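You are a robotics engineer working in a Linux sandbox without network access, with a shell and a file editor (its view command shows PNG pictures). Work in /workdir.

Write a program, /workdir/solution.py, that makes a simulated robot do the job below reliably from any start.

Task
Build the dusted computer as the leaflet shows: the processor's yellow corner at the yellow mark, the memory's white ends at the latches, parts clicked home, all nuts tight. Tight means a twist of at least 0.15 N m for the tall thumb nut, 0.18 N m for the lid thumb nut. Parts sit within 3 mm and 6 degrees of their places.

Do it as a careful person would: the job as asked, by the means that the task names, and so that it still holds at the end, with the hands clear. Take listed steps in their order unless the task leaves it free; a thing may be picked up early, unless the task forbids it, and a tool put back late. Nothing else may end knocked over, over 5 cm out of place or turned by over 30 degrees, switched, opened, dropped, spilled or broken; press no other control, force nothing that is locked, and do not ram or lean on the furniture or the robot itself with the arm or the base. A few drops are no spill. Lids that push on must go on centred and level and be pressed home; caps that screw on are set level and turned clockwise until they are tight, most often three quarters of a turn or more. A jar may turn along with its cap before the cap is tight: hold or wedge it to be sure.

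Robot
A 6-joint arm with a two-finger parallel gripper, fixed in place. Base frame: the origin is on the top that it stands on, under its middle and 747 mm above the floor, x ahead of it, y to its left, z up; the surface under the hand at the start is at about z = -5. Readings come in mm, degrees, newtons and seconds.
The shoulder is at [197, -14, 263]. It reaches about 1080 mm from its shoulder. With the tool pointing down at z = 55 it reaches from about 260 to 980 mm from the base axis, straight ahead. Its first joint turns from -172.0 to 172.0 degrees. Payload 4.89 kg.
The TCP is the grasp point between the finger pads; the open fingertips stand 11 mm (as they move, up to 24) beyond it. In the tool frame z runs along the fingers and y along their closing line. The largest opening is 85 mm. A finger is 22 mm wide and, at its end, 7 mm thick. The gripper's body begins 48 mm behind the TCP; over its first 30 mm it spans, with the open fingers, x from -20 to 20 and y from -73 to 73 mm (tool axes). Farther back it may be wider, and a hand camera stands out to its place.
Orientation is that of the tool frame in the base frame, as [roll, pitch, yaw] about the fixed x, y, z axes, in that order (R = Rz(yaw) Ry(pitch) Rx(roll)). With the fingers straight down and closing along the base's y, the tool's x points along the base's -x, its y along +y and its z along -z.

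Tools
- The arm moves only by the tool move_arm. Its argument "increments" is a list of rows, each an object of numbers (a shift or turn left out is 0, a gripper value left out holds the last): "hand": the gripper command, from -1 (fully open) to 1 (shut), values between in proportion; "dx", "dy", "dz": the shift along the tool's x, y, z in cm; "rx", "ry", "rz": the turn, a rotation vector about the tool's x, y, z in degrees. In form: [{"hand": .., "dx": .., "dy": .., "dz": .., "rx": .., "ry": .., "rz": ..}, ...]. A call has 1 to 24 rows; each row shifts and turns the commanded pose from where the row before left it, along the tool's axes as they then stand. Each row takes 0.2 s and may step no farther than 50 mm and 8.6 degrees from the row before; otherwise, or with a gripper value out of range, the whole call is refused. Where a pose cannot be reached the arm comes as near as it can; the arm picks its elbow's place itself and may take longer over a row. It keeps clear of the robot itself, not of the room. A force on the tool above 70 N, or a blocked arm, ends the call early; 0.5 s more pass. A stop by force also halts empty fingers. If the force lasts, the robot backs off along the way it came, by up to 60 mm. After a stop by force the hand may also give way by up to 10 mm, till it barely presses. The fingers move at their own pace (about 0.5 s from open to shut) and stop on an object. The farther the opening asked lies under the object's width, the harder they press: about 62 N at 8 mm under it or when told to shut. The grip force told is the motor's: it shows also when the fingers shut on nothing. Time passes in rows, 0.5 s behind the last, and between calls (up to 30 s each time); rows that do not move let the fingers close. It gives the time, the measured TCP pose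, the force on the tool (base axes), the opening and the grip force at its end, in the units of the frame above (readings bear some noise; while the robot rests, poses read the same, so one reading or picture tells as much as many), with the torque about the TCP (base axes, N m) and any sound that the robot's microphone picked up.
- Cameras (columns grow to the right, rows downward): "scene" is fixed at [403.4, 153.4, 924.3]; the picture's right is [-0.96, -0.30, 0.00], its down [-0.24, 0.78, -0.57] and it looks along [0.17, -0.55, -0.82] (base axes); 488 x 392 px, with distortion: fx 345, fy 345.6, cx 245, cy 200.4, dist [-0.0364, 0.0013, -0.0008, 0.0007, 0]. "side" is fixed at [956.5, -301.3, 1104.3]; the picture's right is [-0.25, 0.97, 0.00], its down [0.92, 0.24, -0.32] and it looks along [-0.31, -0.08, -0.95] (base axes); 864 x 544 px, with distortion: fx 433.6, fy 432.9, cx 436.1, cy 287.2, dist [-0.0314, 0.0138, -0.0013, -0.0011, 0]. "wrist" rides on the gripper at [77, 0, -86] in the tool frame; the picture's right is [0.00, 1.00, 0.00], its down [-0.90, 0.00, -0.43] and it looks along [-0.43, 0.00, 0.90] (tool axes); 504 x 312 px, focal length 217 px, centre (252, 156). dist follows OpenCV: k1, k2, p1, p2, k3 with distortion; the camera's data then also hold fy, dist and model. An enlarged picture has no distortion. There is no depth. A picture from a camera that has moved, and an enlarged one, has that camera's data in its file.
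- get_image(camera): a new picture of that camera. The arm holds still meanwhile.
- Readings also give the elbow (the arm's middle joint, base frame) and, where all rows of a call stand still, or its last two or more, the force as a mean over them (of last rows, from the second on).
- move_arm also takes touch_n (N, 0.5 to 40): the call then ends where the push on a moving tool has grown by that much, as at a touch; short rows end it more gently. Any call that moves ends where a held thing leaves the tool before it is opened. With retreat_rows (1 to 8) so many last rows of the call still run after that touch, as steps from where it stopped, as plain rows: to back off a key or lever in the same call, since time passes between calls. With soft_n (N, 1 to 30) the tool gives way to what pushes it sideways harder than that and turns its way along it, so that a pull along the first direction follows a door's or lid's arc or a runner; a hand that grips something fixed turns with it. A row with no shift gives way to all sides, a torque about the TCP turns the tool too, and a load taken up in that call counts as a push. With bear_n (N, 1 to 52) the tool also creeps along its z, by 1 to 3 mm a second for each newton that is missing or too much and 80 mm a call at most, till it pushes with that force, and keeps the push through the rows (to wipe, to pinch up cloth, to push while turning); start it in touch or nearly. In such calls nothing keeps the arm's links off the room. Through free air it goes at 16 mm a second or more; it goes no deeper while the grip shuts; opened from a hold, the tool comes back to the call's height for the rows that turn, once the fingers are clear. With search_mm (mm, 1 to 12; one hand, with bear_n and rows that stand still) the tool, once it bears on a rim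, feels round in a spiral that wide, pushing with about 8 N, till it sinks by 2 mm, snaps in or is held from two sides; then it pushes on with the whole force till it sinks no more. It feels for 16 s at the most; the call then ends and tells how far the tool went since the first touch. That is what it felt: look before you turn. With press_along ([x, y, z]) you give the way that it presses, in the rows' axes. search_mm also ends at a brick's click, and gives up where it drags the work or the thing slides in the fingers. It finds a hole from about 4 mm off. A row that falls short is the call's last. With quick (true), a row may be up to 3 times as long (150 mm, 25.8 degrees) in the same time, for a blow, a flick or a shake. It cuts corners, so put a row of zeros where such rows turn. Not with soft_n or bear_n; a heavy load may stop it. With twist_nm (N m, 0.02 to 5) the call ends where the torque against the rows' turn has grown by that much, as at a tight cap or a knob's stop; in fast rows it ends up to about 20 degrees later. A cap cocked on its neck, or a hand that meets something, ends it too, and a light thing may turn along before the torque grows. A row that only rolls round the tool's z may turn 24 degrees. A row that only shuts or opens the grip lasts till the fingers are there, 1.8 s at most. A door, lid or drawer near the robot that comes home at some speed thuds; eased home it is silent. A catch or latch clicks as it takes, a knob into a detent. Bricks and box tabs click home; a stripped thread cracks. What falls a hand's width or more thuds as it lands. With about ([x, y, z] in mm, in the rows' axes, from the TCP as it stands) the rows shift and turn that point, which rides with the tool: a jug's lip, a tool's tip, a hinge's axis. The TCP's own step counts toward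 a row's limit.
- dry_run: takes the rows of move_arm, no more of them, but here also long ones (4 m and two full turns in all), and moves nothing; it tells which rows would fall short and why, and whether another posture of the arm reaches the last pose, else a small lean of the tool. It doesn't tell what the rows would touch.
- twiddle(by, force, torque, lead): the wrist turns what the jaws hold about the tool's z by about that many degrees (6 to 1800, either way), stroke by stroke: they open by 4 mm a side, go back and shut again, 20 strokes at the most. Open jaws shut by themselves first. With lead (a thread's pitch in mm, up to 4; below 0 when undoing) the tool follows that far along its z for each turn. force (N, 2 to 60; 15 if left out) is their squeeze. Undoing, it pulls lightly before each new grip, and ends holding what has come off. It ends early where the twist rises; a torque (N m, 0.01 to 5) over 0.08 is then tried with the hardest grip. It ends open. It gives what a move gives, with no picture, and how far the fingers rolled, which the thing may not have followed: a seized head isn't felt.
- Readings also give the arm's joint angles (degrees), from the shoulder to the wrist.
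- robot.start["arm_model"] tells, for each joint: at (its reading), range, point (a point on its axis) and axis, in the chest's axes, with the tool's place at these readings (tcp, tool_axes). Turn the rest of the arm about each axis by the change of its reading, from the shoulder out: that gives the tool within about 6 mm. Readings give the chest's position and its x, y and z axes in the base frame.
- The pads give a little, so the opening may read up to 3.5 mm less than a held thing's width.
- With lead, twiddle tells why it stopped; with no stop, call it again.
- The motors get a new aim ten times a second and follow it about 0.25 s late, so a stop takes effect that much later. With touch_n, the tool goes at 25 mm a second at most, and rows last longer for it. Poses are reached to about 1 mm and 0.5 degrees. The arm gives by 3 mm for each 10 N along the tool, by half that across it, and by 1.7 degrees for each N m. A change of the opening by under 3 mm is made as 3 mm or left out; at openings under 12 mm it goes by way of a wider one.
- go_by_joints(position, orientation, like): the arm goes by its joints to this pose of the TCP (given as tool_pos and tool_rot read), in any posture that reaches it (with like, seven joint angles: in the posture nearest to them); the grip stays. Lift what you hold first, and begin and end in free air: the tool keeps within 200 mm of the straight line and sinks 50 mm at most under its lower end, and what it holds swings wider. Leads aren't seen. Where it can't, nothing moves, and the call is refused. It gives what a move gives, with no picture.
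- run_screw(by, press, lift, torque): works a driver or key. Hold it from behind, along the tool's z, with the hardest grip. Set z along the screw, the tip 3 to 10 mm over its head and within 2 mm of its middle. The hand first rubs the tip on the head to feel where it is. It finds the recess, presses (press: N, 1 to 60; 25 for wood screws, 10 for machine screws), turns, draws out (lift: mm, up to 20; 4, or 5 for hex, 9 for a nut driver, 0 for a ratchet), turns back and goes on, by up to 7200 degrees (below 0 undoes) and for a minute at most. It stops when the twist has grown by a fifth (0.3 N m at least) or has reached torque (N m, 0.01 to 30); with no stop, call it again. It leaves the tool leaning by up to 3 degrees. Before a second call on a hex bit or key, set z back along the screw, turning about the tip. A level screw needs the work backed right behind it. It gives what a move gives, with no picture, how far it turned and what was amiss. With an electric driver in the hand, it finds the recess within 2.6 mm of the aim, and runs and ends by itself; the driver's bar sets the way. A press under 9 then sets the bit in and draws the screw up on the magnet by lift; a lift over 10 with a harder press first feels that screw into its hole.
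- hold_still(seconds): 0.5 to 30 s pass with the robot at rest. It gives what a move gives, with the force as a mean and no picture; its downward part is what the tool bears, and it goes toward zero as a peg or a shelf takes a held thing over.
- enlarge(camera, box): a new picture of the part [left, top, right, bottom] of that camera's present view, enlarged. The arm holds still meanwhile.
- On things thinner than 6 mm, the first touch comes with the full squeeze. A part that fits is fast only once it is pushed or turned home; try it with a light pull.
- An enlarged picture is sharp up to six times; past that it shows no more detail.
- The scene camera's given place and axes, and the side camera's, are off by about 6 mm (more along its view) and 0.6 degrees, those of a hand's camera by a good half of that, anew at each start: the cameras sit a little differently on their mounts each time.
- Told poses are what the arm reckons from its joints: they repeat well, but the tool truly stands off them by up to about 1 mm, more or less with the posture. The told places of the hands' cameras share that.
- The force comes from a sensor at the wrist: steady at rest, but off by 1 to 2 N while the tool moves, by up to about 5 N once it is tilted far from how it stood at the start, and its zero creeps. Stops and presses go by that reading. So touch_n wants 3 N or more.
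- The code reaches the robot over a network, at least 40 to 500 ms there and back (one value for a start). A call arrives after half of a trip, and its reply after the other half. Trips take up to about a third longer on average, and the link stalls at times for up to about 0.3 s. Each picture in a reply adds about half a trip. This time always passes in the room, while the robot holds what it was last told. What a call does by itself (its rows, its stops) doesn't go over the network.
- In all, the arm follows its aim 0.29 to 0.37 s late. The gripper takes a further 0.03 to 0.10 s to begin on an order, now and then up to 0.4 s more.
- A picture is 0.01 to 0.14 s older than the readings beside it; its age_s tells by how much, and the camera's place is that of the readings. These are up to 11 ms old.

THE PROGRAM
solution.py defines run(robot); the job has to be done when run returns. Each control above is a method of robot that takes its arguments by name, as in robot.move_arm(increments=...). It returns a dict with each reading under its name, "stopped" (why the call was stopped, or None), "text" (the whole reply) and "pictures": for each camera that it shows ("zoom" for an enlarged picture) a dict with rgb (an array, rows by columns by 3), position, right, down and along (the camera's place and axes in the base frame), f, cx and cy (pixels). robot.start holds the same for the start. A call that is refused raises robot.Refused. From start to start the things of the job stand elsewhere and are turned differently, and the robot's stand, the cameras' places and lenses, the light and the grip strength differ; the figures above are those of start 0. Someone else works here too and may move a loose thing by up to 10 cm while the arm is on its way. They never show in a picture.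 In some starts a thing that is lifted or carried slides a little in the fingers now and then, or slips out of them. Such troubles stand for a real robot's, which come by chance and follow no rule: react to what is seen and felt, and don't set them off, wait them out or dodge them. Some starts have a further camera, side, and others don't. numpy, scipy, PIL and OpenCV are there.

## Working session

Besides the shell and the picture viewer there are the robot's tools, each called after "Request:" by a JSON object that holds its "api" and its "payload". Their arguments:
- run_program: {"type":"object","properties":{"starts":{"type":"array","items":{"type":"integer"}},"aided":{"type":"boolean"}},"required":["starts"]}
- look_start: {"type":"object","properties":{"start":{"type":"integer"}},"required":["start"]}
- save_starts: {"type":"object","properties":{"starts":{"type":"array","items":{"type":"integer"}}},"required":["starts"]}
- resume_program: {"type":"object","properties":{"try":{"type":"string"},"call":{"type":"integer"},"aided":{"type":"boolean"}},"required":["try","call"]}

Start 0 reads:
time: 0.0
tool_pos: [152.0, -406.7, 306.4]
tool_rot: [-180.0, 0.0, 180.0]
ft_force: [0.0, 0.0, 0.0]
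ft_torque: [0.0, 0.0, 0.0]
grip_width: 85.2
grasp_force: 0.0
joint angles: [-96.0, -10.0, 0.0, 119.9, 109.8, 90.0, -96.0]
elbow: [75.1, 72.9, 682.1]
chest position: [0.0, -0.0, 263.2]
chest axes: [[1.0, 0.0, 0.0], [0.0, 1.0, 0.0], [0.0, 0.0, 1.0]]
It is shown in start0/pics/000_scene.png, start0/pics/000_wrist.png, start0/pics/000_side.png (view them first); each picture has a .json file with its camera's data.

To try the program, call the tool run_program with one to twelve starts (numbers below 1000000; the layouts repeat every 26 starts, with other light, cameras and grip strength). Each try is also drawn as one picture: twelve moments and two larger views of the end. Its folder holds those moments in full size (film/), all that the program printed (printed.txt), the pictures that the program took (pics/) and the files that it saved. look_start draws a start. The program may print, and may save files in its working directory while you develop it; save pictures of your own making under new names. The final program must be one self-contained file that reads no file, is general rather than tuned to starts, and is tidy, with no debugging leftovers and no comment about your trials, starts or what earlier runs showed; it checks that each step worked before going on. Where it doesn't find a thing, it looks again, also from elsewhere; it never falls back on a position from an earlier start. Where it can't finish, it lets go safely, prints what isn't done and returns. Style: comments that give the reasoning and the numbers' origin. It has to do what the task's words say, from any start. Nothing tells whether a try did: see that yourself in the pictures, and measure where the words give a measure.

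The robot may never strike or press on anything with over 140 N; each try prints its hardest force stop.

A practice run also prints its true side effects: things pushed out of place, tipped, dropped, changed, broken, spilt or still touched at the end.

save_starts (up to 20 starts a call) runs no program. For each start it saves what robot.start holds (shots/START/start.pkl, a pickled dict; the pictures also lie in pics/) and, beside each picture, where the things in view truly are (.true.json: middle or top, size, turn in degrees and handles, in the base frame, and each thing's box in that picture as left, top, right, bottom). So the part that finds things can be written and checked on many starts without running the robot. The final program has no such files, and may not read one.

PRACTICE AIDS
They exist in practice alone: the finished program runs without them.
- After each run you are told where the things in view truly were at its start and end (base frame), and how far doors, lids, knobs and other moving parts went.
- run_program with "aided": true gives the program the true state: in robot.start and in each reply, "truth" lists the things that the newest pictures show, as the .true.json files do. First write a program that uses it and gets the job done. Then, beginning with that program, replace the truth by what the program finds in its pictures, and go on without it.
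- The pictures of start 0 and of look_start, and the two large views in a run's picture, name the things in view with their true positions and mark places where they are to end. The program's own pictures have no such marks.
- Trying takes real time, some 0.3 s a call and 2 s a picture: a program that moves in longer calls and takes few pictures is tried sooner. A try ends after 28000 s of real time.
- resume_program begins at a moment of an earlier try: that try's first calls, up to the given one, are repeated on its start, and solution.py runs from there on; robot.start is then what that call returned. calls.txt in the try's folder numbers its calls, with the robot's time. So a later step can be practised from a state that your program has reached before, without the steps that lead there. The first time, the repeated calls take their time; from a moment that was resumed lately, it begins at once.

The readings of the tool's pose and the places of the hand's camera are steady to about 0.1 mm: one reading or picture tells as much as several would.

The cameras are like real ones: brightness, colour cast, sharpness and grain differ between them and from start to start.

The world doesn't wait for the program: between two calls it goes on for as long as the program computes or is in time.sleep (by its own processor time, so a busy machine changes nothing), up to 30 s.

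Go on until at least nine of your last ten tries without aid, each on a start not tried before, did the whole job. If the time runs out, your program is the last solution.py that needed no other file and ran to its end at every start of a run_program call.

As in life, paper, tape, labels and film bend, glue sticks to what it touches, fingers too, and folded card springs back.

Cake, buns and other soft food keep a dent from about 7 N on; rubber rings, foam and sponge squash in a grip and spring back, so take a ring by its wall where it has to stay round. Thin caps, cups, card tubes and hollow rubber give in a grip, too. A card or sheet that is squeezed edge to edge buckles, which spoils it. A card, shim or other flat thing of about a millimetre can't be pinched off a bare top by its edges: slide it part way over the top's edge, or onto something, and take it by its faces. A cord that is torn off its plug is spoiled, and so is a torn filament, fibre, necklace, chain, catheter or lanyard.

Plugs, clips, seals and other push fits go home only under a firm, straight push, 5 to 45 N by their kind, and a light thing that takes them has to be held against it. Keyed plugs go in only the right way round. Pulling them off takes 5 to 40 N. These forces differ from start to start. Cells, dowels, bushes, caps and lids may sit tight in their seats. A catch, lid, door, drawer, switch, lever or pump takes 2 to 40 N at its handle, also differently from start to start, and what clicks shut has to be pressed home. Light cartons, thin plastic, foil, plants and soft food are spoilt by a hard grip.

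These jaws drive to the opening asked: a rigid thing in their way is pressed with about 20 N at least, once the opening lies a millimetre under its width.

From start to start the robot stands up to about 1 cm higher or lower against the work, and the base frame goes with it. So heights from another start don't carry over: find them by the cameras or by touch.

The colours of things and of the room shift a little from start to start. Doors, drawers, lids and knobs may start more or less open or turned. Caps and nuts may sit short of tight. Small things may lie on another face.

```bash
cd /workdir; ls -laR . | head -50; for f in start0/pics/*.json; do echo $f; cat $f; echo; done; nproc; free -g; python3 -c "import cv2, scipy, numpy; print(cv2.__version__, scipy.__version__, numpy.__version__)"
```

```text
.:
total 16
drwxr-xr-x  4 agent agent 4096 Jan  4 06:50 .
drwxr-xr-x 22 root  root  4096 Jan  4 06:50 ..
drwxr-xr-x  2 agent agent 4096 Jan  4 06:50 pics
drwxr-xr-x  3 agent agent 4096 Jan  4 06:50 start0

./pics:
total 8
drwxr-xr-x 2 agent agent 4096 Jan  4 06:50 .
drwxr-xr-x 4 agent agent 4096 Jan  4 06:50 ..

./start0:
total 12
drwxr-xr-x 3 agent agent 4096 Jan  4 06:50 .
drwxr-xr-x 4 agent agent 4096 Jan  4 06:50 ..
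drwxr-xr-x 2 agent agent 4096 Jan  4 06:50 pics

./start0/pics:
total 1084
drwxr-xr-x 2 agent agent   4096 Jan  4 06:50 .
drwxr-xr-x 3 agent agent   4096 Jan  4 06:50 ..
-rw-r--r-- 1 agent agent    275 Jan  1  1970 000_scene.json
-rw-r--r-- 1 agent agent 307732 Jan  1  1970 000_scene.png
-rw-r--r-- 1 agent agent    275 Jan  1  1970 000_side.json
-rw-r--r-- 1 agent agent 565918 Jan  1  1970 000_side.png
-rw-r--r-- 1 agent agent    191 Jan  1  1970 000_wrist.json
-rw-r--r-- 1 agent agent 205260 Jan  1  1970 000_wrist.png
start0/pics/000_scene.json
{"position": [403.4, 153.4, 924.3], "right": [-0.9553, -0.2958, 0.0], "down": [-0.2428, 0.7842, -0.5711], "along": [0.1689, -0.5455, -0.8209], "f": 345.0, "cx": 245.0, "cy": 200.4, "fy": 345.6, "dist": [-0.0364, 0.0013, -0.0008, 0.0007, 0], "model": "radial", "age_s": 0.028}
start0/pics/000_side.json
{"position": [956.5, -301.3, 1104.3], "right": [-0.2494, 0.9684, 0.0], "down": [0.9164, 0.236, -0.3232], "along": [-0.313, -0.0806, -0.9463], "f": 433.6, "cx": 436.1, "cy": 287.2, "fy": 432.9, "dist": [-0.0314, 0.0138, -0.0013, -0.0011, 0], "model": "radial", "age_s": 0.045}
start0/pics/000_wrist.json
{"position": [75.5, -406.9, 392.9], "right": [0.001, 1.0, 0.0003], "down": [0.9027, -0.001, 0.4301], "along": [0.4301, -0.0003, -0.9027], "f": 216.8, "cx": 252.0, "cy": 156.0, "age_s": 0.032}
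2
               total        used        free      shared  buff/cache   available
Mem:               3           0           3           0           0           3
Swap:              0           0           0
4.12.0 1.16.1 2.3.5
```

View /workdir/start0/pics/000_scene.png

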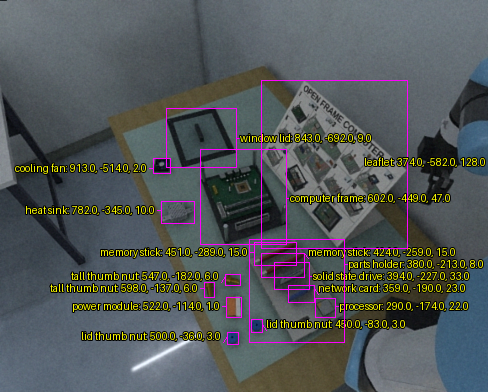

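View /workdir/start0/pics/000_wrist.png

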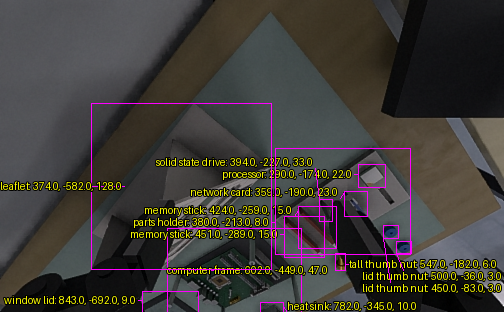

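View /workdir/start0/pics/000_side.png

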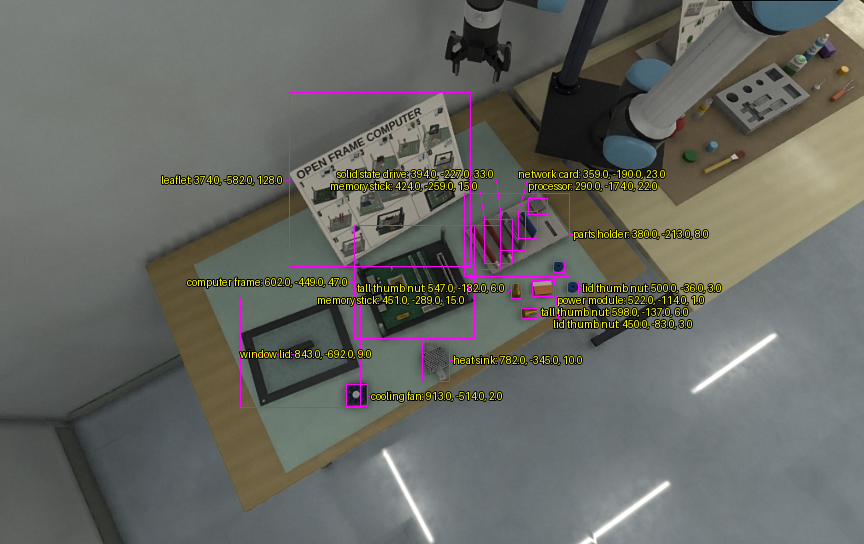

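Request:
{"api": "save_starts", "payload": {"starts": [0,1,2,3,4,5,6,7,8,9,10,11,12]}}

```text
shots/0: start.pkl, pics/000_scene.true.json, pics/000_wrist.true.json, pics/000_side.true.json
shots/1: start.pkl, pics/000_scene.true.json, pics/000_wrist.true.json, pics/000_side.true.json
shots/2: start.pkl, pics/000_scene.true.json, pics/000_wrist.true.json, pics/000_side.true.json
shots/3: start.pkl, pics/000_scene.true.json, pics/000_wrist.true.json, pics/000_side.true.json
shots/4: start.pkl, pics/000_scene.true.json, pics/000_wrist.true.json, pics/000_side.true.json
shots/5: start.pkl, pics/000_scene.true.json, pics/000_wrist.true.json, pics/000_side.true.json
shots/6: start.pkl, pics/000_scene.true.json, pics/000_wrist.true.json, pics/000_side.true.json
shots/7: start.pkl, pics/000_scene.true.json, pics/000_wrist.true.json, pics/000_side.true.json
shots/8: start.pkl, pics/000_scene.true.json, pics/000_wrist.true.json, pics/000_side.true.json
shots/9: start.pkl, pics/000_scene.true.json, pics/000_wrist.true.json, pics/000_side.true.json
shots/10: start.pkl, pics/000_scene.true.json, pics/000_wrist.true.json, pics/000_side.true.json
shots/11: start.pkl, pics/000_scene.true.json, pics/000_wrist.true.json, pics/000_side.true.json
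shots/12: start.pkl, pics/000_scene.true.json, pics/000_wrist.true.json, pics/000_side.true.json
```

```bash
cd /workdir; ls -R shots | head -40; cat shots/0/pics/*side*.true.json
```

```text
shots:
0
1
10
11
12
2
3
4
5
6
7
8
9

shots/0:
pics
start.pkl

shots/0/pics:
000_scene.json
000_scene.png
000_scene.true.json
000_side.json
000_side.png
000_side.true.json
000_wrist.json
000_wrist.png
000_wrist.true.json

shots/1:
pics
start.pkl

shots/1/pics:
000_scene.json
000_scene.png
000_scene.true.json
000_side.json
000_side.png
{"time_s": 0.0, "things": [{"name": "computer frame", "centre": [602.0, -449.0, 47.0], "size": [260.0, 200.0, 104.0], "yaw": 127.0, "tilt": 0, "foot_top_z": [-5.0, 99.0], "box": [354, 225, 474, 338]}, {"name": "processor", "centre": [290.0, -174.0, 22.0], "size": [38.0, 38.0, 5.0], "yaw": 133.0, "tilt": 0, "foot_top_z": [20.0, 25.0], "box": [528, 198, 547, 214]}, {"name": "heat sink", "centre": [782.0, -345.0, 10.0], "size": [52.0, 104.0, 30.0], "yaw": -52.0, "tilt": 0, "foot_top_z": [-5.0, 26.0], "box": [422, 341, 449, 381]}, {"name": "window lid", "centre": [843.0, -692.0, 9.0], "size": [260.0, 200.0, 28.0], "yaw": 127.0, "tilt": 0, "foot_top_z": [-5.0, 23.0], "box": [240, 297, 360, 407]}, {"name": "tall thumb nut", "centre": [547.0, -182.0, 6.0], "size": [25.0, 25.0, 37.0], "yaw": -175.0, "tilt": 78, "foot_top_z": [-10.0, 22.0], "box": [511, 283, 521, 298]}, {"name": "tall thumb nut", "centre": [598.0, -137.0, 6.0], "size": [25.0, 25.0, 37.0], "yaw": 117.0, "tilt": 78, "foot_top_z": [-10.0, 22.0], "box": [521, 308, 537, 318]}, {"name": "cooling fan", "centre": [913.0, -514.0, 2.0], "size": [50.0, 50.0, 14.0], "yaw": -162.0, "tilt": 0, "foot_top_z": [-5.0, 9.0], "box": [346, 384, 367, 406]}, {"name": "memory stick", "centre": [451.0, -289.0, 15.0],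 "size": [7.0, 133.0, 34.0], "yaw": 133.0, "tilt": 3, "foot_top_z": [-2.0, 32.0], "box": [471, 225, 500, 269]}, {"name": "memory stick", "centre": [424.0, -259.0, 15.0], "size": [7.0, 133.0, 34.0], "yaw": 133.0, "tilt": 3, "foot_top_z": [-2.0, 32.0], "box": [484, 219, 512, 263]}, {"name": "network card", "centre": [359.0, -190.0, 23.0], "size": [70.0, 12.0, 50.0], "yaw": 43.0, "tilt": 3, "foot_top_z": [-2.0, 48.0], "box": [518, 211, 537, 238]}, {"name": "power module", "centre": [522.0, -114.0, 1.0], "size": [51.0, 11.0, 36.0], "yaw": 109.0, "tilt": 90, "foot_top_z": [-5.0, 6.0], "box": [532, 280, 553, 296]}, {"name": "solid state drive", "centre": [394.0, -227.0, 33.0], "size": [7.0, 100.0, 70.0], "yaw": 133.0, "tilt": 0, "foot_top_z": [-2.0, 68.0], "box": [500, 211, 525, 250]}, {"name": "lid thumb nut", "centre": [500.0, -36.0, 3.0], "size": [28.0, 28.0, 15.0], "yaw": 118.0, "tilt": 0, "foot_top_z": [-5.0, 10.0], "box": [567, 281, 578, 293]}, {"name": "lid thumb nut", "centre": [450.0, -83.0, 3.0], "size": [28.0, 28.0, 15.0], "yaw": -10.0, "tilt": 0, "foot_top_z": [-5.0, 10.0], "box": [553, 261, 564, 272]}, {"name": "leaflet", "centre": [374.0, -582.0, 128.0], "size": [420.0, 193.0, 265.0], "yaw": 138.0, "tilt": 0, "foot_top_z": [-5.0, 260.0], "box": [289, 92, 470, 266]}, {"name": "parts holder", "centre": [380.0, -213.0, 8.0], "size": [250.0, 150.0, 25.0], "yaw": 133.0, "tilt": 0, "foot_top_z": [-5.0, 20.0], "box": [464, 193, 569, 276]}]}
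```

Request:
{"api": "save_starts", "payload": {"starts": [13,14,15,16,17,18,19,20,21,22,23,24,25]}}

```text
shots/13: start.pkl, pics/000_scene.true.json, pics/000_wrist.true.json, pics/000_side.true.json
shots/14: start.pkl, pics/000_scene.true.json, pics/000_wrist.true.json, pics/000_side.true.json
shots/15: start.pkl, pics/000_scene.true.json, pics/000_wrist.true.json, pics/000_side.true.json
shots/16: start.pkl, pics/000_scene.true.json, pics/000_wrist.true.json, pics/000_side.true.json
shots/17: start.pkl, pics/000_scene.true.json, pics/000_wrist.true.json, pics/000_side.true.json
shots/18: start.pkl, pics/000_scene.true.json, pics/000_wrist.true.json, pics/000_side.true.json
shots/19: start.pkl, pics/000_scene.true.json, pics/000_wrist.true.json, pics/000_side.true.json
shots/20: start.pkl, pics/000_scene.true.json, pics/000_wrist.true.json, pics/000_side.true.json
shots/21: start.pkl, pics/000_scene.true.json, pics/000_wrist.true.json, pics/000_side.true.json
shots/22: start.pkl, pics/000_scene.true.json, pics/000_wrist.true.json, pics/000_side.true.json
shots/23: start.pkl, pics/000_scene.true.json, pics/000_wrist.true.json, pics/000_side.true.json
shots/24: start.pkl, pics/000_scene.true.json, pics/000_wrist.true.json, pics/000_side.true.json
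shots/25: start.pkl, pics/000_scene.true.json, pics/000_wrist.true.json, pics/000_side.true.json
```

```bash
cd /workdir; python3 -c "
import pickle,json
import numpy as np
s=pickle.load(open('shots/0/start.pkl','rb'))
for k,v in s.items():
    if k=='pictures':
        for c,p in v.items(): print(c,{a:(b if a!='rgb' else b.shape) for a,b in p.items()})
    else: print(k,v)
"

```

```text
stopped None
text time: 0.0
tool_pos: [152.0, -406.7, 306.4]
tool_rot: [-180.0, 0.0, 180.0]
ft_force: [0.0, 0.0, 0.0]
ft_torque: [0.0, 0.0, 0.0]
grip_width: 85.2
grasp_force: 0.0
joint angles: [-96.0, -10.0, 0.0, 119.9, 109.8, 90.0, -96.0]
elbow: [75.1, 72.9, 682.1]
chest position: [0.0, -0.0, 263.2]
chest axes: [[1.0, 0.0, 0.0], [0.0, 1.0, 0.0], [0.0, 0.0, 1.0]]
time 0.0
tool_pos [152.0, -406.7, 306.4]
tool_rot [-180.0, 0.0, 180.0]
ft_force [0.0, 0.0, 0.0]
ft_torque [0.0, 0.0, 0.0]
grip_width 85.2
grasp_force 0.0
joint angles [-96.0, -10.0, 0.0, 119.9, 109.8, 90.0, -96.0]
elbow [75.1, 72.9, 682.1]
chest position [0.0, -0.0, 263.2]
chest axes [[1.0, 0.0, 0.0], [0.0, 1.0, 0.0], [0.0, 0.0, 1.0]]
scene {'position': array([403.4, 153.4, 924.3]), 'right': array([-0.9553, -0.2958,  0.    ]), 'down': array([-0.2428,  0.7842, -0.5711]), 'along': array([ 0.1689, -0.5455, -0.8209]), 'f': 345.0, 'cx': 245.0, 'cy': 200.4, 'fy': 345.6, 'dist': array([-0.0364,  0.0013, -0.0008,  0.0007,  0.    ]), 'model': 'radial', 'age_s': 0.028, 'rgb': (392, 488, 3)}
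wrist {'position': array([  75.5, -406.9,  392.9]), 'right': array([1.e-03, 1.e+00, 3.e-04]), 'down': array([ 0.9027, -0.001 ,  0.4301]), 'along': array([ 4.301e-01, -3.000e-04, -9.027e-01]), 'f': 216.8, 'cx': 252.0, 'cy': 156.0, 'age_s': 0.032, 'rgb': (312, 504, 3)}
side {'position': array([ 956.5, -301.3, 1104.3]), 'right': array([-0.2494,  0.9684,  0.    ]), 'down': array([ 0.9164,  0.236 , -0.3232]), 'along': array([-0.313 , -0.0806, -0.9463]), 'f': 433.6, 'cx': 436.1, 'cy': 287.2, 'fy': 432.9, 'dist': array([-0.0314,  0.0138, -0.0013, -0.0011,  0.    ]), 'model': 'radial', 'age_s': 0.045, 'rgb': (544, 864, 3)}
arm_model {'at': [-96.0, -10.01, 0.0, 119.86, 109.83, 89.98, -96.0], 'range': [[-170.0, 170.0], [-95.0, 112.0], [0.0, 0.0], [2.0, 164.0], [-66.0, 273.0], [-170.0, 170.0], [-175.0, 175.0]], 'point': [[60.0, 0.0, 0.0], [197.2, -14.4, 0.0], [197.2, -14.4, 0.0], [74.7, 72.7, 418.6], [36.1, -293.9, 285.5], [162.4, -307.2, 285.5], [152.0, -406.6, 185.4]], 'axis': [[0.0, 0.0, 1.0], [0.9945, -0.1045, 0.0], [0.0, 0.0, 0.0], [0.9945, -0.1045, 0.0], [-0.9945, 0.1045, 0.0], [0.1045, 0.9945, 0.0003], [0.0003, 0.0003, -1.0]], 'slides': [False, False, False, False, False, False, False], 'tcp': [152.1, -406.6, 43.4], 'tool_axes': [[-1.0, 0.0, -0.0003], [0.0, 1.0, 0.0003], [0.0003, 0.0003, -1.0]]}
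```

```bash
cd /workdir; mkdir -p tools out; cat > tools/lay.py <<'E'
import pickle,json,glob
import numpy as np
for i in range(26):
    s=pickle.load(open(f'shots/{i}/start.pkl','rb'))
    T={}
    for f in glob.glob(f'shots/{i}/pics/*.true.json'):
        for t in json.load(open(f))['things']:
            T[(t['name'],tuple(t['centre']))]=t
    print('==',i,list(s['pictures']),s['tool_pos'],s['tool_rot'],s['joint angles'], [(c,p['rgb'].shape[:2],p['f'],list(map(int,p['position']))) for c,p in s['pictures'].items()])
    print('   '+'; '.join(f"{k[0][:9]} {int(k[1][0])},{int(k[1][1])},{int(k[1][2])} y{t['yaw']:.0f} t{t['tilt']}" for k,t in sorted(T.items())))
E
python3 tools/lay.py
```

```text
== 0 ['scene', 'wrist', 'side'] [152.0, -406.7, 306.4] [-180.0, 0.0, 180.0] [-96.0, -10.0, 0.0, 119.9, 109.8, 90.0, -96.0] [('scene', (392, 488), 345.0, [403, 153, 924]), ('wrist', (312, 504), 216.8, [75, -406, 392]), ('side', (544, 864), 433.6, [956, -301, 1104])]
   computer  602,-449,47 y127 t0; cooling f 913,-514,2 y-162 t0; heat sink 782,-345,10 y-52 t0; leaflet 374,-582,128 y138 t0; lid thumb 450,-83,3 y-10 t0; lid thumb 500,-36,3 y118 t0; memory st 424,-259,15 y133 t3; memory st 451,-289,15 y133 t3; network c 359,-190,23 y43 t3; parts hol 380,-213,8 y133 t0; power mod 522,-114,1 y109 t90; processor 290,-174,22 y133 t0; solid sta 394,-227,33 y133 t0; tall thum 547,-182,6 y-175 t78; tall thum 598,-137,6 y117 t78; window li 843,-692,9 y127 t0
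== 1 ['scene', 'wrist', 'side'] [342.9, -389.5, 329.9] [-180.0, 0.0, 180.0] [-70.2, -1.6, 0.0, 108.8, 107.2, 90.0, -70.2] [('scene', (392, 488), 509.8, [1606, 576, 947]), ('wrist', (312, 504), 216.8, [266, -389, 416]), ('side', (544, 864), 618.3, [562, 42, 1120])]
   computer  760,-185,42 y177 t0; cooling f 877,-11,-3 y-80 t0; heat sink 1056,8,6 y89 t0; lid thumb 433,-141,-2 y132 t0; lid thumb 508,-14,-2 y-172 t0; memory st 541,-252,10 y-175 t3; memory st 581,-248,10 y-175 t3; network c 446,-260,18 y95 t3; parts hol 477,-257,3 y-175 t0; power mod 427,-64,-4 y-100 t90; processor 391,-305,18 y-175 t0; solid sta 497,-256,28 y-175 t0; tall thum 564,-37,1 y131 t78; tall thum 570,-128,1 y151 t78; window li 1083,-194,4 y111 t0
== 2 ['scene', 'wrist', 'side'] [557.9, -296.6, 293.5] [180.0, 0.1, -180.0] [-44.2, 13.3, 0.0, 97.8, 111.2, 90.0, -44.2] [('scene', (392, 488), 363.2, [1416, 178, 735]), ('wrist', (312, 504), 216.8, [481, -297, 379]), ('side', (544, 864), 584.0, [540, 105, 1055])]
   computer  719,-219,48 y177 t0; cooling f 927,-150,3 y-178 t0; heat sink 1070,-8,11 y85 t0; leaflet 811,-497,129 y176 t0; lid thumb 385,-30,4 y-102 t0; lid thumb 458,-106,4 y-158 t0; memory st 472,-235,16 y174 t3; memory st 512,-239,16 y174 t3; network c 377,-226,24 y84 t3; parts hol 408,-229,9 y174 t0; power mod 540,-80,2 y74 t90; processor 315,-260,23 y174 t0; solid sta 428,-231,34 y174 t0; tall thum 484,12,7 y-94 t78; tall thum 615,8,7 y85 t78; window li 1079,-196,10 y94 t0
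== 3 ['scene', 'wrist', 'side'] [244.7, -479.5, 240.2] [-180.0, 0.0, -180.0] [-84.1, 8.1, 0.0, 112.9, 121.0, 90.0, -84.0] [('scene', (392, 488), 453.3, [397, 254, 995]), ('wrist', (312, 504), 216.8, [168, -480, 326]), ('side', (544, 864), 571.9, [991, -11, 1122])]
   computer  702,-343,44 y174 t0; cooling f 771,-151,-1 y-123 t0; heat sink 1008,-200,7 y-171 t0; leaflet 640,-615,124 y171 t0; lid thumb 347,-193,-1 y-11 t0; lid thumb 361,-110,-1 y-151 t0; memory st 476,-378,12 y168 t3; memory st 515,-387,12 y168 t3; network c 383,-358,20 y78 t3; parts hol 414,-365,4 y168 t0; power mod 443,-139,-3 y-112 t90; processor 317,-385,19 y168 t0; solid sta 433,-369,30 y168 t0; tall thum 537,-207,2 y-58 t78; tall thum 617,-190,2 y-89 t78; window li 1014,-404,6 y158 t0
== 4 ['scene', 'wrist', 'side'] [534.8, -352.5, 299.4] [-179.9, 0.0, 180.0] [-49.7, 14.6, 0.0, 95.2, 109.9, 90.1, -49.7] [('scene', (392, 488), 509.8, [1410, 167, 1230]), ('wrist', (312, 504), 216.8, [458, -352, 386]), ('side', (544, 864), 637.7, [704, -35, 1117])]
   computer  719,-303,51 y5 t0; cooling f 888,-123,6 y170 t0; heat sink 1037,-166,14 y-118 t0; leaflet 674,-609,132 y167 t0; lid thumb 297,-172,6 y-93 t0; lid thumb 403,-205,6 y88 t0; memory st 485,-371,19 y173 t3; memory st 525,-377,19 y173 t3; network c 391,-359,27 y83 t3; parts hol 422,-363,11 y173 t0; power mod 466,-90,4 y125 t90; processor 327,-392,26 y173 t0; solid sta 441,-366,37 y173 t0; tall thum 354,-205,10 y84 t78; tall thum 499,-193,10 y-66 t78; window li 1031,-365,13 y-173 t0
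== 5 ['scene', 'wrist', 'side'] [505.0, -328.2, 284.8] [180.0, -0.1, -180.0] [-50.4, 10.3, 0.0, 102.8, 113.1, 90.0, -50.4] [('scene', (392, 488), 343.6, [1381, 106, 890]), ('wrist', (312, 504), 216.8, [428, -328, 371]), ('side', (544, 864), 671.7, [772, 160, 1106])]
   computer  805,0,47 y-96 t0; cooling f 726,-233,2 y-66 t0; heat sink 1008,48,10 y66 t0; leaflet 814,-408,128 y171 t0; lid thumb 403,84,3 y36 t0; lid thumb 529,28,3 y68 t0; memory st 493,-138,15 y179 t3; memory st 533,-138,15 y179 t3; network c 398,-137,23 y89 t3; parts hol 429,-137,8 y179 t0; power mod 635,-92,1 y-71 t90; processor 339,-176,22 y179 t0; solid sta 449,-137,33 y179 t0; tall thum 539,119,6 y167 t78; tall thum 659,55,6 y-46 t78; window li 1077,-151,9 y173 t0
== 6 ['scene', 'wrist', 'side'] [359.7, -532.3, 249.5] [-179.9, 0.0, 180.0] [-73.3, 19.7, 0.0, 96.3, 116.1, 90.0, -73.3] [('scene', (392, 488), 465.6, [176, 364, 902]), ('wrist', (312, 504), 216.8, [283, -532, 336]), ('side', (544, 864), 529.8, [808, 295, 1135])]
   computer  769,-189,52 y-174 t0; cooling f 752,49,7 y102 t0; heat sink 991,36,15 y152 t0; lid thumb 362,-82,7 y131 t0; lid thumb 413,-24,7 y174 t0; memory st 547,-212,20 y-171 t3; memory st 586,-206,20 y-171 t3; network c 453,-228,28 y99 t3; parts hol 484,-223,12 y-171 t0; power mod 473,-325,5 y-153 t90; processor 401,-277,27 y-171 t0; solid sta 503,-219,38 y-171 t0; tall thum 529,-74,10 y-20 t78; tall thum 594,34,10 y-47 t78; window li 1052,-151,14 y-174 t0
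== 7 ['scene', 'wrist', 'side'] [514.8, -2.7, 268.3] [-180.0, 0.0, -179.9] [-17.5, -2.0, 0.0, 119.0, 117.0, 90.0, -17.6] [('scene', (392, 488), 509.8, [1725, 388, 1010]), ('wrist', (312, 504), 216.8, [438, -3, 354]), ('side', (544, 864), 625.0, [871, 131, 1170])]
   computer  751,-236,45 y91 t0; cooling f 949,-40,0 y-84 t0; heat sink 1107,-67,8 y42 t0; lid thumb 360,-124,0 y109 t0; lid thumb 502,-65,0 y-22 t0; memory st 541,-288,13 y-178 t3; memory st 581,-286,13 y-178 t3; network c 445,-291,21 y92 t3; parts hol 477,-290,5 y-178 t0; power mod 324,-423,-2 y-170 t90; processor 388,-334,20 y-178 t0; solid sta 497,-289,31 y-178 t0; tall thum 525,-172,3 y-93 t78; tall thum 604,-79,3 y-61 t78; window li 1070,-260,7 y-169 t0
== 8 ['scene', 'wrist', 'side'] [623.1, 83.4, 253.2] [180.0, 0.0, 180.0] [-5.2, 14.3, 0.0, 102.9, 117.3, 90.0, -5.2] [('scene', (392, 488), 421.2, [672, 1006, 920]), ('wrist', (312, 504), 216.8, [546, 83, 339]), ('side', (544, 864), 736.2, [888, 559, 1447])]
   computer  261,362,42 y101 t0; cooling f 474,402,-3 y127 t0; heat sink 458,277,6 y95 t0; lid thumb 369,732,-2 y-177 t0; lid thumb 369,790,-2 y-55 t0; memory st 211,599,10 y85 t3; memory st 214,639,10 y85 t3; network c 222,734,18 y-5 t3; power mod 121,790,-4 y140 t90; processor 187,796,18 y85 t0; solid sta 218,683,28 y85 t0; tall thum 407,587,1 y27 t78; tall thum 442,477,1 y-9 t78; window li 391,40,4 y-111 t0
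== 9 ['scene', 'wrist', 'side'] [435.1, -299.9, 309.1] [180.0, 0.0, 180.0] [-54.8, -0.8, 0.0, 111.3, 110.4, 90.0, -54.8] [('scene', (392, 488), 403.9, [276, 242, 851]), ('wrist', (312, 504), 216.8, [358, -300, 395]), ('side', (544, 864), 528.6, [1060, -81, 1040])]
   computer  716,-339,49 y-177 t0; cooling f 713,-174,4 y166 t0; heat sink 941,-135,12 y108 t0; lid thumb 317,-126,5 y100 t0; lid thumb 462,-152,5 y-47 t0; memory st 451,-312,17 y171 t3; memory st 491,-318,17 y171 t3; network c 357,-298,25 y81 t3; parts hol 388,-303,10 y171 t0; power mod 505,-487,3 y-112 t90; processor 293,-329,24 y171 t0; solid sta 408,-306,35 y171 t0; tall thum 548,-100,8 y149 t78; tall thum 564,-157,8 y114 t78; window li 1029,-303,11 y177 t0
== 10 ['scene', 'wrist', 'side'] [450.3, -27.8, 334.1] [-179.9, 0.1, -179.9] [-24.0, -15.3, 0.0, 119.7, 104.5, 90.1, -24.2] [('scene', (392, 488), 509.8, [1738, 275, 1072]), ('wrist', (312, 504), 216.8, [373, -28, 420]), ('side', (544, 864), 613.2, [892, 350, 1126])]
   computer  771,-91,51 y-97 t0; cooling f 837,114,6 y-76 t0; heat sink 1080,62,14 y-69 t0; lid thumb 319,75,6 y-38 t0; lid thumb 508,128,6 y-109 t0; memory st 535,-66,19 y-178 t3; memory st 575,-65,19 y-178 t3; network c 440,-70,27 y92 t3; parts hol 471,-69,11 y-178 t0; power mod 296,-179,4 y64 t90; processor 383,-112,26 y-178 t0; solid sta 491,-68,37 y-178 t0; tall thum 597,65,9 y10 t78; tall thum 625,113,9 y-5 t78; window li 1088,-98,13 y180 t0
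== 11 ['scene', 'wrist', 'side'] [448.2, -186.7, 321.7] [-180.0, 0.0, 180.0] [-43.8, -8.6, 0.0, 116.4, 107.7, 90.0, -43.8] [('scene', (392, 488), 422.9, [1517, -274, 660]), ('wrist', (312, 504), 216.8, [372, -187, 408]), ('side', (544, 864), 476.3, [632, -301, 1150])]
   computer  605,-450,51 y-138 t0; cooling f 671,-258,6 y-137 t0; heat sink 915,-510,14 y-126 t0; lid thumb 450,-55,6 y-92 t0; lid thumb 474,-113,6 y100 t0; memory st 408,-318,19 y128 t3; memory st 433,-349,19 y128 t3; network c 349,-243,27 y38 t3; parts hol 368,-267,11 y128 t0; power mod 427,35,4 y-169 t90; processor 281,-221,26 y128 t0; solid sta 381,-283,37 y128 t0; tall thum 541,-145,9 y-2 t78; tall thum 598,-224,9 y-74 t78; window li 815,-717,13 y137 t0
== 12 ['scene', 'wrist', 'side'] [517.3, -195.9, 258.0] [-180.0, -0.1, 179.9] [-38.8, 4.7, 0.0, 113.7, 118.3, 90.1, -38.7] [('scene', (392, 488), 337.5, [1288, -47, 949]), ('wrist', (312, 504), 216.8, [441, -196, 344]), ('side', (544, 864), 736.2, [903, 106, 1448])]
   computer  677,-322,46 y171 t0; cooling f 819,-93,1 y-99 t0; heat sink 697,-142,9 y-77 t0; lid thumb 365,-38,1 y-81 t0; lid thumb 399,-140,1 y71 t0; memory st 439,-303,14 y164 t3; memory st 477,-314,14 y164 t3; network c 347,-277,22 y74 t3; parts hol 377,-286,6 y164 t0; power mod 477,-93,-1 y-61 t90; processor 280,-300,21 y164 t0; solid sta 396,-291,32 y164 t0; tall thum 561,-63,4 y-176 t78; tall thum 575,-117,4 y80 t78; window li 1007,-278,8 y150 t0
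== 13 ['scene', 'wrist', 'side'] [447.5, -337.6, 303.0] [-179.8, 0.0, -179.9] [-56.1, 4.1, 0.0, 107.2, 111.4, 90.1, -56.2] [('scene', (392, 488), 509.8, [1493, 738, 899]), ('wrist', (312, 504), 216.8, [371, -337, 389]), ('side', (544, 864), 572.4, [994, 246, 1042])]
   computer  701,-133,44 y93 t0; cooling f 860,13,-1 y172 t0; heat sink 1015,10,7 y-177 t0; leaflet 718,-423,124 y-176 t0; lid thumb 472,-1,-1 y-66 t0; lid thumb 476,-77,-1 y-173 t0; memory st 523,-192,12 y-178 t3; memory st 563,-191,12 y-178 t3; network c 427,-195,20 y92 t3; parts hol 459,-194,4 y-178 t0; power mod 448,-335,-3 y106 t90; processor 370,-237,19 y-178 t0; solid sta 479,-194,30 y-178 t0; tall thum 524,-17,2 y166 t78; tall thum 608,43,2 y69 t78; window li 1057,-169,6 y179 t0
== 14 ['scene', 'wrist', 'side'] [514.0, 59.1, 294.4] [180.0, 0.0, -180.0] [-9.6, -3.2, 0.0, 115.9, 112.6, 90.0, -9.6] [('scene', (392, 488), 351.6, [1367, 14, 872]), ('wrist', (312, 504), 216.8, [437, 59, 381]), ('side', (544, 864), 736.2, [1088, 238, 1358])]
   computer  747,-304,48 y170 t0; cooling f 882,-72,3 y-42 t0; heat sink 1067,-77,11 y-142 t0; lid thumb 380,-81,3 y-99 t0; lid thumb 442,-100,3 y-47 t0; memory st 506,-237,16 y176 t3; memory st 546,-239,16 y176 t3; network c 410,-230,24 y86 t3; parts hol 442,-232,8 y176 t0; power mod 494,-378,1 y-125 t90; processor 349,-266,23 y176 t0; solid sta 462,-234,34 y176 t0; tall thum 521,-112,6 y-72 t78; tall thum 657,-123,6 y-75 t78; window li 1064,-298,10 y-172 t0
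== 15 ['scene', 'wrist', 'side'] [406.5, 197.2, 303.8] [180.0, 0.0, -180.0] [10.0, -12.7, 0.0, 122.4, 109.6, 90.0, 10.0] [('scene', (392, 488), 433.6, [1498, 230, 678]), ('wrist', (312, 504), 216.8, [330, 197, 390]), ('side', (544, 864), 632.7, [802, 101, 1136])]
   computer  739,-208,49 y90 t0; cooling f 927,-86,4 y-44 t0; heat sink 1089,-99,12 y7 t0; lid thumb 414,-60,4 y102 t0; lid thumb 464,-150,4 y152 t0; memory st 557,-340,17 y179 t3; memory st 597,-341,17 y179 t3; network c 462,-339,25 y89 t3; power mod 307,-354,2 y-44 t90; processor 403,-377,24 y179 t0; solid sta 513,-339,35 y179 t0; tall thum 511,-87,7 y85 t78; tall thum 564,-115,7 y108 t78; window li 1054,-279,11 y177 t0
== 16 ['scene', 'wrist', 'side'] [628.0, -51.6, 241.1] [180.0, 0.1, 180.0] [-18.8, 15.2, 0.0, 103.8, 119.1, 90.0, -18.8] [('scene', (392, 488), 509.8, [1670, 480, 903]), ('wrist', (312, 504), 216.8, [551, -52, 327]), ('side', (544, 864), 693.1, [889, -337, 1119])]
   computer  743,-289,45 y168 t0; cooling f 767,-54,0 y-21 t0; heat sink 1071,-91,8 y-130 t0; lid thumb 466,-102,1 y86 t0; lid thumb 597,-96,1 y-7 t0; memory st 496,-253,13 y176 t3; memory st 536,-255,13 y176 t3; network c 401,-246,21 y86 t3; parts hol 432,-248,6 y176 t0; power mod 366,-361,-1 y75 t90; processor 339,-282,20 y176 t0; solid sta 452,-250,31 y176 t0; tall thum 633,-29,4 y63 t78; tall thum 694,-56,4 y-159 t78; window li 1061,-289,7 y179 t0
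== 17 ['scene', 'wrist', 'side'] [445.0, 264.9, 288.2] [-180.0, 0.0, -179.9] [17.8, -1.5, 0.0, 115.2, 113.7, 90.0, 17.8] [('scene', (392, 488), 499.9, [1614, 251, 1119]), ('wrist', (312, 504), 216.8, [368, 264, 374]), ('side', (544, 864), 571.6, [910, 188, 1115])]
   computer  721,-170,46 y180 t0; cooling f 911,33,1 y10 t0; heat sink 1077,-11,9 y-139 t0; lid thumb 223,-72,-1 y73 t0; lid thumb 361,71,1 y72 t0; memory st 489,-160,14 y167 t3; memory st 528,-169,14 y167 t3; network c 396,-138,22 y77 t3; power mod 452,53,-1 y131 t90; processor 330,-163,21 y167 t0; solid sta 446,-150,32 y167 t0; tall thum 552,39,4 y5 t78; tall thum 625,1,4 y84 t78; window li 1067,-190,8 y176 t0
== 18 ['scene', 'wrist', 'side'] [531.5, 192.4, 311.3] [180.0, 0.0, -180.0] [7.0, 3.1, 0.0, 106.9, 110.0, 90.0, 7.0] [('scene', (392, 488), 401.0, [1256, 504, 659]), ('wrist', (312, 504), 216.8, [455, 192, 398]), ('side', (544, 864), 553.5, [646, -117, 1142])]
   computer  740,-278,45 y177 t0; cooling f 652,-103,0 y-26 t0; heat sink 833,-94,8 y-80 t0; lid thumb 292,-207,0 y-5 t0; lid thumb 454,-102,0 y-115 t0; memory st 470,-334,13 y-175 t3; memory st 510,-331,13 y-175 t3; network c 375,-343,21 y95 t3; power mod 406,-191,-2 y120 t90; processor 321,-389,20 y-175 t0; solid sta 427,-339,31 y-175 t0; tall thum 499,-170,3 y26 t78; tall thum 577,-128,3 y8 t78; window li 1038,-333,7 y172 t0
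== 19 ['scene', 'wrist', 'side'] [595.4, 239.5, 320.7] [180.0, 0.0, -180.0] [10.9, 13.0, 0.0, 93.9, 107.0, 90.0, 10.9] [('scene', (392, 488), 402.2, [1550, -26, 724]), ('wrist', (312, 504), 216.8, [518, 238, 407]), ('side', (544, 864), 569.6, [957, 131, 1086])]
   computer  748,-277,52 y-89 t0; cooling f 970,-100,7 y-136 t0; heat sink 818,-63,15 y-35 t0; lid thumb 381,-84,8 y-176 t0; lid thumb 400,-159,8 y81 t0; memory st 557,-317,20 y179 t3; memory st 597,-318,20 y179 t3; network c 462,-316,28 y89 t3; power mod 629,-82,6 y-120 t90; processor 403,-355,27 y179 t0; solid sta 513,-316,38 y179 t0; tall thum 457,-169,11 y81 t78; tall thum 529,-187,11 y-28 t78; window li 1050,-292,14 y-4 t0
== 20 ['scene', 'wrist', 'side'] [399.2, -206.7, 346.6] [179.9, 0.0, 180.0] [-51.1, -14.8, 0.0, 117.3, 102.5, 90.0, -51.1] [('scene', (392, 488), 360.6, [1285, 400, 869]), ('wrist', (312, 504), 216.8, [322, -206, 433]), ('side', (544, 864), 588.3, [714, 225, 1127])]
   computer  722,-75,47 y93 t0; cooling f 753,110,2 y107 t0; heat sink 901,102,10 y102 t0; leaflet 688,-393,128 y-169 t0; lid thumb 512,15,3 y-74 t0; lid thumb 515,119,1 y157 t0; memory st 468,-177,15 y-177 t3; memory st 508,-175,15 y-177 t3; network c 373,-183,23 y93 t3; parts hol 404,-181,8 y-177 t0; power mod 452,-12,1 y-127 t90; processor 317,-226,22 y-177 t0; solid sta 424,-180,33 y-177 t0; tall thum 526,-45,6 y94 t78; tall thum 565,24,6 y-109 t78; window li 1016,-86,9 y-17 t0
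== 21 ['scene', 'wrist', 'side'] [240.3, -388.5, 270.2] [180.0, 0.0, 180.0] [-83.4, -6.1, 0.0, 122.3, 116.2, 90.0, -83.3] [('scene', (392, 488), 425.8, [1291, 438, 664]), ('wrist', (312, 504), 216.8, [162, -389, 356]), ('side', (544, 864), 652.3, [616, -98, 1141])]
   computer  760,-250,45 y-97 t0; cooling f 940,-89,0 y48 t0; heat sink 1048,-13,8 y97 t0; lid thumb 378,-82,0 y-85 t0; lid thumb 517,-51,0 y33 t0; memory st 528,-299,13 y-178 t3; memory st 568,-298,13 y-178 t3; network c 432,-303,21 y92 t3; parts hol 464,-301,5 y-178 t0; power mod 520,-131,-2 y-102 t90; processor 375,-344,20 y-178 t0; solid sta 484,-301,31 y-178 t0; tall thum 578,-135,4 y98 t78; tall thum 604,-66,4 y-145 t78; window li 1043,-249,7 y8 t0
== 22 ['scene', 'wrist', 'side'] [494.9, -202.4, 246.2] [-179.9, 0.0, 180.0] [-41.2, 3.1, 0.0, 117.4, 120.6, 90.1, -41.2] [('scene', (392, 488), 440.2, [310, 406, 940]), ('wrist', (312, 504), 216.8, [418, -202, 333]), ('side', (544, 864), 736.2, [701, 389, 1459])]
   computer  794,-116,47 y-173 t0; cooling f 606,12,2 y6 t0; heat sink 944,89,10 y12 t0; leaflet 783,-402,127 y177 t0; lid thumb 483,9,2 y-146 t0; lid thumb 484,80,2 y140 t0; memory st 562,-116,15 y-176 t3; memory st 602,-114,15 y-176 t3; network c 467,-123,23 y94 t3; parts hol 498,-121,7 y-176 t0; power mod 394,-324,0 y110 t90; processor 411,-166,22 y-176 t0; solid sta 518,-119,33 y-176 t0; tall thum 543,18,5 y-5 t78; tall thum 575,95,5 y-117 t78; window li 1091,-106,9 y179 t0
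== 23 ['scene', 'wrist', 'side'] [357.5, -349.0, 267.5] [-179.9, 0.0, -179.9] [-66.5, -1.4, 0.0, 118.5, 117.1, 90.0, -66.6] [('scene', (392, 488), 509.8, [1644, 524, 854]), ('wrist', (312, 504), 216.8, [281, -349, 354]), ('side', (544, 864), 559.4, [824, 205, 1075])]
   computer  743,-176,50 y90 t0; cooling f 890,-25,5 y169 t0; heat sink 1090,-8,13 y120 t0; leaflet 678,-490,131 y180 t0; lid thumb 386,-87,5 y80 t0; lid thumb 422,-23,5 y-150 t0; memory st 531,-242,18 y-175 t3; memory st 570,-239,18 y-175 t3; network c 435,-250,26 y95 t3; parts hol 467,-248,10 y-175 t0; power mod 276,-33,3 y105 t90; processor 380,-295,25 y-175 t0; solid sta 487,-246,36 y-175 t0; tall thum 512,-70,9 y171 t78; tall thum 577,-104,9 y-45 t78; window li 1046,-213,12 y-10 t0
== 24 ['scene', 'wrist', 'side'] [72.8, -434.7, 265.8] [180.0, 0.1, 179.8] [-106.3, -4.8, 0.0, 121.9, 117.1, 89.9, -106.1] [('scene', (392, 488), 425.9, [1016, -27, 874]), ('wrist', (312, 504), 216.8, [-3, -434, 352]), ('side', (544, 864), 537.9, [473, -741, 1218])]
   computer  358,-487,50 y-168 t0; cooling f 516,-646,5 y10 t0; heat sink 554,-781,13 y-21 t0; lid thumb 501,-66,5 y105 t0; lid thumb 522,-129,5 y-149 t0; memory st 325,-270,18 y89 t3; memory st 325,-230,18 y89 t3; network c 327,-134,26 y-1 t3; power mod 532,-262,3 y20 t90; processor 288,-75,25 y89 t0; solid sta 326,-186,36 y89 t0; tall thum 466,-243,9 y-29 t78; tall thum 498,-319,9 y146 t78; window li 335,-878,12 y25 t0
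== 25 ['scene', 'wrist', 'side'] [606.8, 130.8, 245.3] [-179.9, -0.1, 180.0] [-0.3, 13.9, 0.0, 104.7, 118.6, 90.1, -0.3] [('scene', (392, 488), 418.0, [1208, 565, 750]), ('wrist', (312, 504), 216.8, [530, 130, 332]), ('side', (544, 864), 502.5, [985, -126, 1074])]
   computer  751,-145,50 y-87 t0; cooling f 1106,90,5 y-42 t0; heat sink 649,56,13 y9 t0; lid thumb 339,8,5 y-148 t0; lid thumb 440,-9,5 y74 t0; memory st 570,-195,18 y-174 t3; memory st 610,-191,18 y-174 t3; network c 475,-206,26 y96 t3; parts hol 507,-202,10 y-174 t0; power mod 462,-78,3 y-178 t90; processor 422,-252,25 y-174 t0; solid sta 526,-200,36 y-174 t0; tall thum 519,3,8 y154 t78; tall thum 580,-21,8 y84 t78; window li 1023,-127,12 y14 t0
```

```bash
cd /workdir; cat > solution.py <<'E'
import numpy as np
from PIL import Image
def run(robot):
    def z(cam,box,name):
        r=robot.enlarge(camera=cam,box=box)
        p=r['pictures']['zoom']
        print(name,{k:(v if k!='rgb' else v.shape) for k,v in p.items()}, r['time'] if 'time' in r else r.keys())
        Image.fromarray(p['rgb']).save(name+'.png')
    print(robot.start.get('truth'))
    print([a for a in dir(robot) if not a.startswith('_')])
    z('side',[285,88,475,270],'leaf_side')
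    z('scene',[260,78,410,250],'leaf_scene')
    z('side',[290,150,380,215],'leaf_side1')
    z('side',[370,100,470,180],'leaf_side2')
    z('side',[310,195,410,270],'leaf_side3')
    z('side',[380,160,475,240],'leaf_side4')
    z('side',[345,220,485,342],'frame')
    z('side',[460,188,585,325],'parts')
    z('side',[235,290,455,410],'lid')
E
```

```text
(no output)
```

Request:
{"api": "run_program", "payload": {"starts": [0], "aided": true}}

```text
start 0: the program ran to its end; ended at 6 s after 9 calls; force stops 0; side effects: none; picture: runs/003_start0/film.png
truly, at the start (base frame, mm): computer frame middle [602.0, -449.0, 47.0], turned 127.0 degrees; processor middle [290.0, -174.0, 22.0], turned 133.0 degrees; heat sink middle [782.0, -345.0, 10.0], turned -52.0 degrees; window lid middle [843.0, -692.0, 9.0], turned 127.0 degrees; tall thumb nut middle [547.0, -182.0, 6.0], turned -175.0 degrees; tall thumb nut middle [598.0, -137.0, 6.0], turned 117.0 degrees; cooling fan middle [913.0, -514.0, 2.0], turned -162.0 degrees; memory stick middle [451.0, -289.0, 15.0], turned 133.0 degrees; memory stick middle [424.0, -259.0, 15.0], turned 133.0 degrees; network card middle [359.0, -190.0, 23.0], turned 43.0 degrees; power module middle [522.0, -114.0, 1.0], turned 109.0 degrees; solid state drive middle [394.0, -227.0, 33.0], turned 133.0 degrees; lid thumb nut middle [500.0, -36.0, 3.0], turned 118.0 degrees; lid thumb nut middle [450.0, -83.0, 3.0], turned -10.0 degrees; leaflet middle [374.0, -582.0, 128.0], turned 138.0 degrees; parts holder middle [380.0, -213.0, 8.0], turned 133.0 degrees
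truly, at the end (base frame, mm): computer frame middle [602.0, -449.0, 47.0], turned 127.0 degrees; processor middle [290.0, -174.0, 22.0], turned 133.0 degrees; heat sink middle [782.0, -345.0, 10.0], turned -52.0 degrees; window lid middle [843.0, -692.0, 9.0], turned 127.0 degrees; tall thumb nut middle [547.0, -182.0, 6.0], turned -175.0 degrees; tall thumb nut middle [598.0, -137.0, 6.0], turned 117.0 degrees; cooling fan middle [913.0, -514.0, 2.0], turned -162.0 degrees; memory stick middle [451.0, -289.0, 15.0], turned 133.0 degrees; memory stick middle [424.0, -259.0, 15.0], turned 133.0 degrees; network card middle [359.0, -190.0, 23.0], turned 43.0 degrees; power module middle [522.0, -114.0, 1.0], turned 109.0 degrees; solid state drive middle [394.0, -227.0, 33.0], turned 133.0 degrees; lid thumb nut middle [500.0, -36.0, 3.0], turned 118.0 degrees; lid thumb nut middle [450.0, -83.0, 3.0], turned -10.0 degrees; leaflet middle [374.0, -582.0, 128.0], turned 138.0 degrees; parts holder middle [380.0, -213.0, 8.0], turned 133.0 degrees
rray([-0.2494,  0.9684,  0.    ]), 'down': array([ 0.9164,  0.236 , -0.3232]), 'along': array([-0.313 , -0.0806, -0.9463]), 'f': 3594.2, 'cx': 1272.1, 'cy': 1143.4, 'age_s': 0.041, 'rgb': (544, 864, 3)} dict_keys(['stopped', 'text', '8.29 times; it has an f, cx and cy of its own', 'truth', 'pictures'])
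leaf_side2 {'position': array([ 956.5, -301.3, 1104.3]), 'right': array([-0.2494,  0.9684,  0.    ]), 'down': array([ 0.9164,  0.236 , -0.3232]), 'along': array([-0.313 , -0.0806, -0.9463]), 'f': 2918.1, 'cx': 540.0, 'cy': 1267.1, 'age_s': 0.043, 'rgb': (544, 864, 3)} dict_keys(['stopped', 'text', '6.73 times; it has an f, cx and cy of its own', 'truth', 'pictures'])
leaf_side3 {'position': array([ 956.5, -301.3, 1104.3]), 'right': array([-0.2494,  0.9684,  0.    ]), 'down': array([ 0.9164,  0.236 , -0.3232]), 'along': array([-0.313 , -0.0806, -0.9463]), 'f': 3131.0, 'cx': 982.4, 'cy': 668.0, 'age_s': 0.039, 'rgb': (544, 864, 3)} dict_keys(['stopped', 'text', '7.22 times; it has an f, cx and cy of its own', 'truth', 'pictures'])
leaf_side4 {'position': array([ 956.5, -301.3, 1104.3]), 'right': array([-0.2494,  0.9684,  0.    ]), 'down': array([ 0.9164,  0.236 , -0.3232]), 'along': array([-0.313 , -0.0806, -0.9463]), 'f': 2933.7, 'cx': 490.0, 'cy': 863.6, 'age_s': 0.032, 'rgb': (544, 864, 3)} dict_keys(['stopped', 'text', '6.77 times; it has an f, cx and cy of its own', 'truth', 'pictures'])
frame {'position': array([ 956.5, -301.3, 1104.3]), 'right': array([-0.2494,  0.9684,  0.    ]), 'down': array([ 0.9164,  0.236 , -0.3232]), 'along': array([-0.313 , -0.0806, -0.9463]), 'f': 1927.0, 'cx': 525.8, 'cy': 299.2, 'age_s': 0.038, 'rgb': (544, 864, 3)} dict_keys(['stopped', 'text', '4.44 times; it has an f, cx and cy of its own', 'truth', 'pictures'])
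parts {'position': array([ 956.5, -301.3, 1104.3]), 'right': array([-0.2494,  0.9684,  0.    ]), 'down': array([ 0.9164,  0.236 , -0.3232]), 'along': array([-0.313 , -0.0806, -0.9463]), 'f': 1709.8, 'cx': 89.6, 'cy': 393.5, 'age_s': 0.031, 'rgb': (544, 864, 3)} dict_keys(['stopped', 'text', '3.94 times; it has an f, cx and cy of its own', 'truth', 'pictures'])
lid {'position': array([ 956.5, -301.3, 1104.3]), 'right': array([-0.2494,  0.9684,  0.    ]), 'down': array([ 0.9164,  0.236 , -0.3232]), 'along': array([-0.313 , -0.0806, -0.9463]), 'f': 1691.0, 'cx': 789.9, 'cy': 24.3, 'age_s': 0.041, 'rgb': (544, 864, 3)} dict_keys(['stopped', 'text', '3.90 times; it has an f, cx and cy of its own', 'truth', 'pictures'])
```

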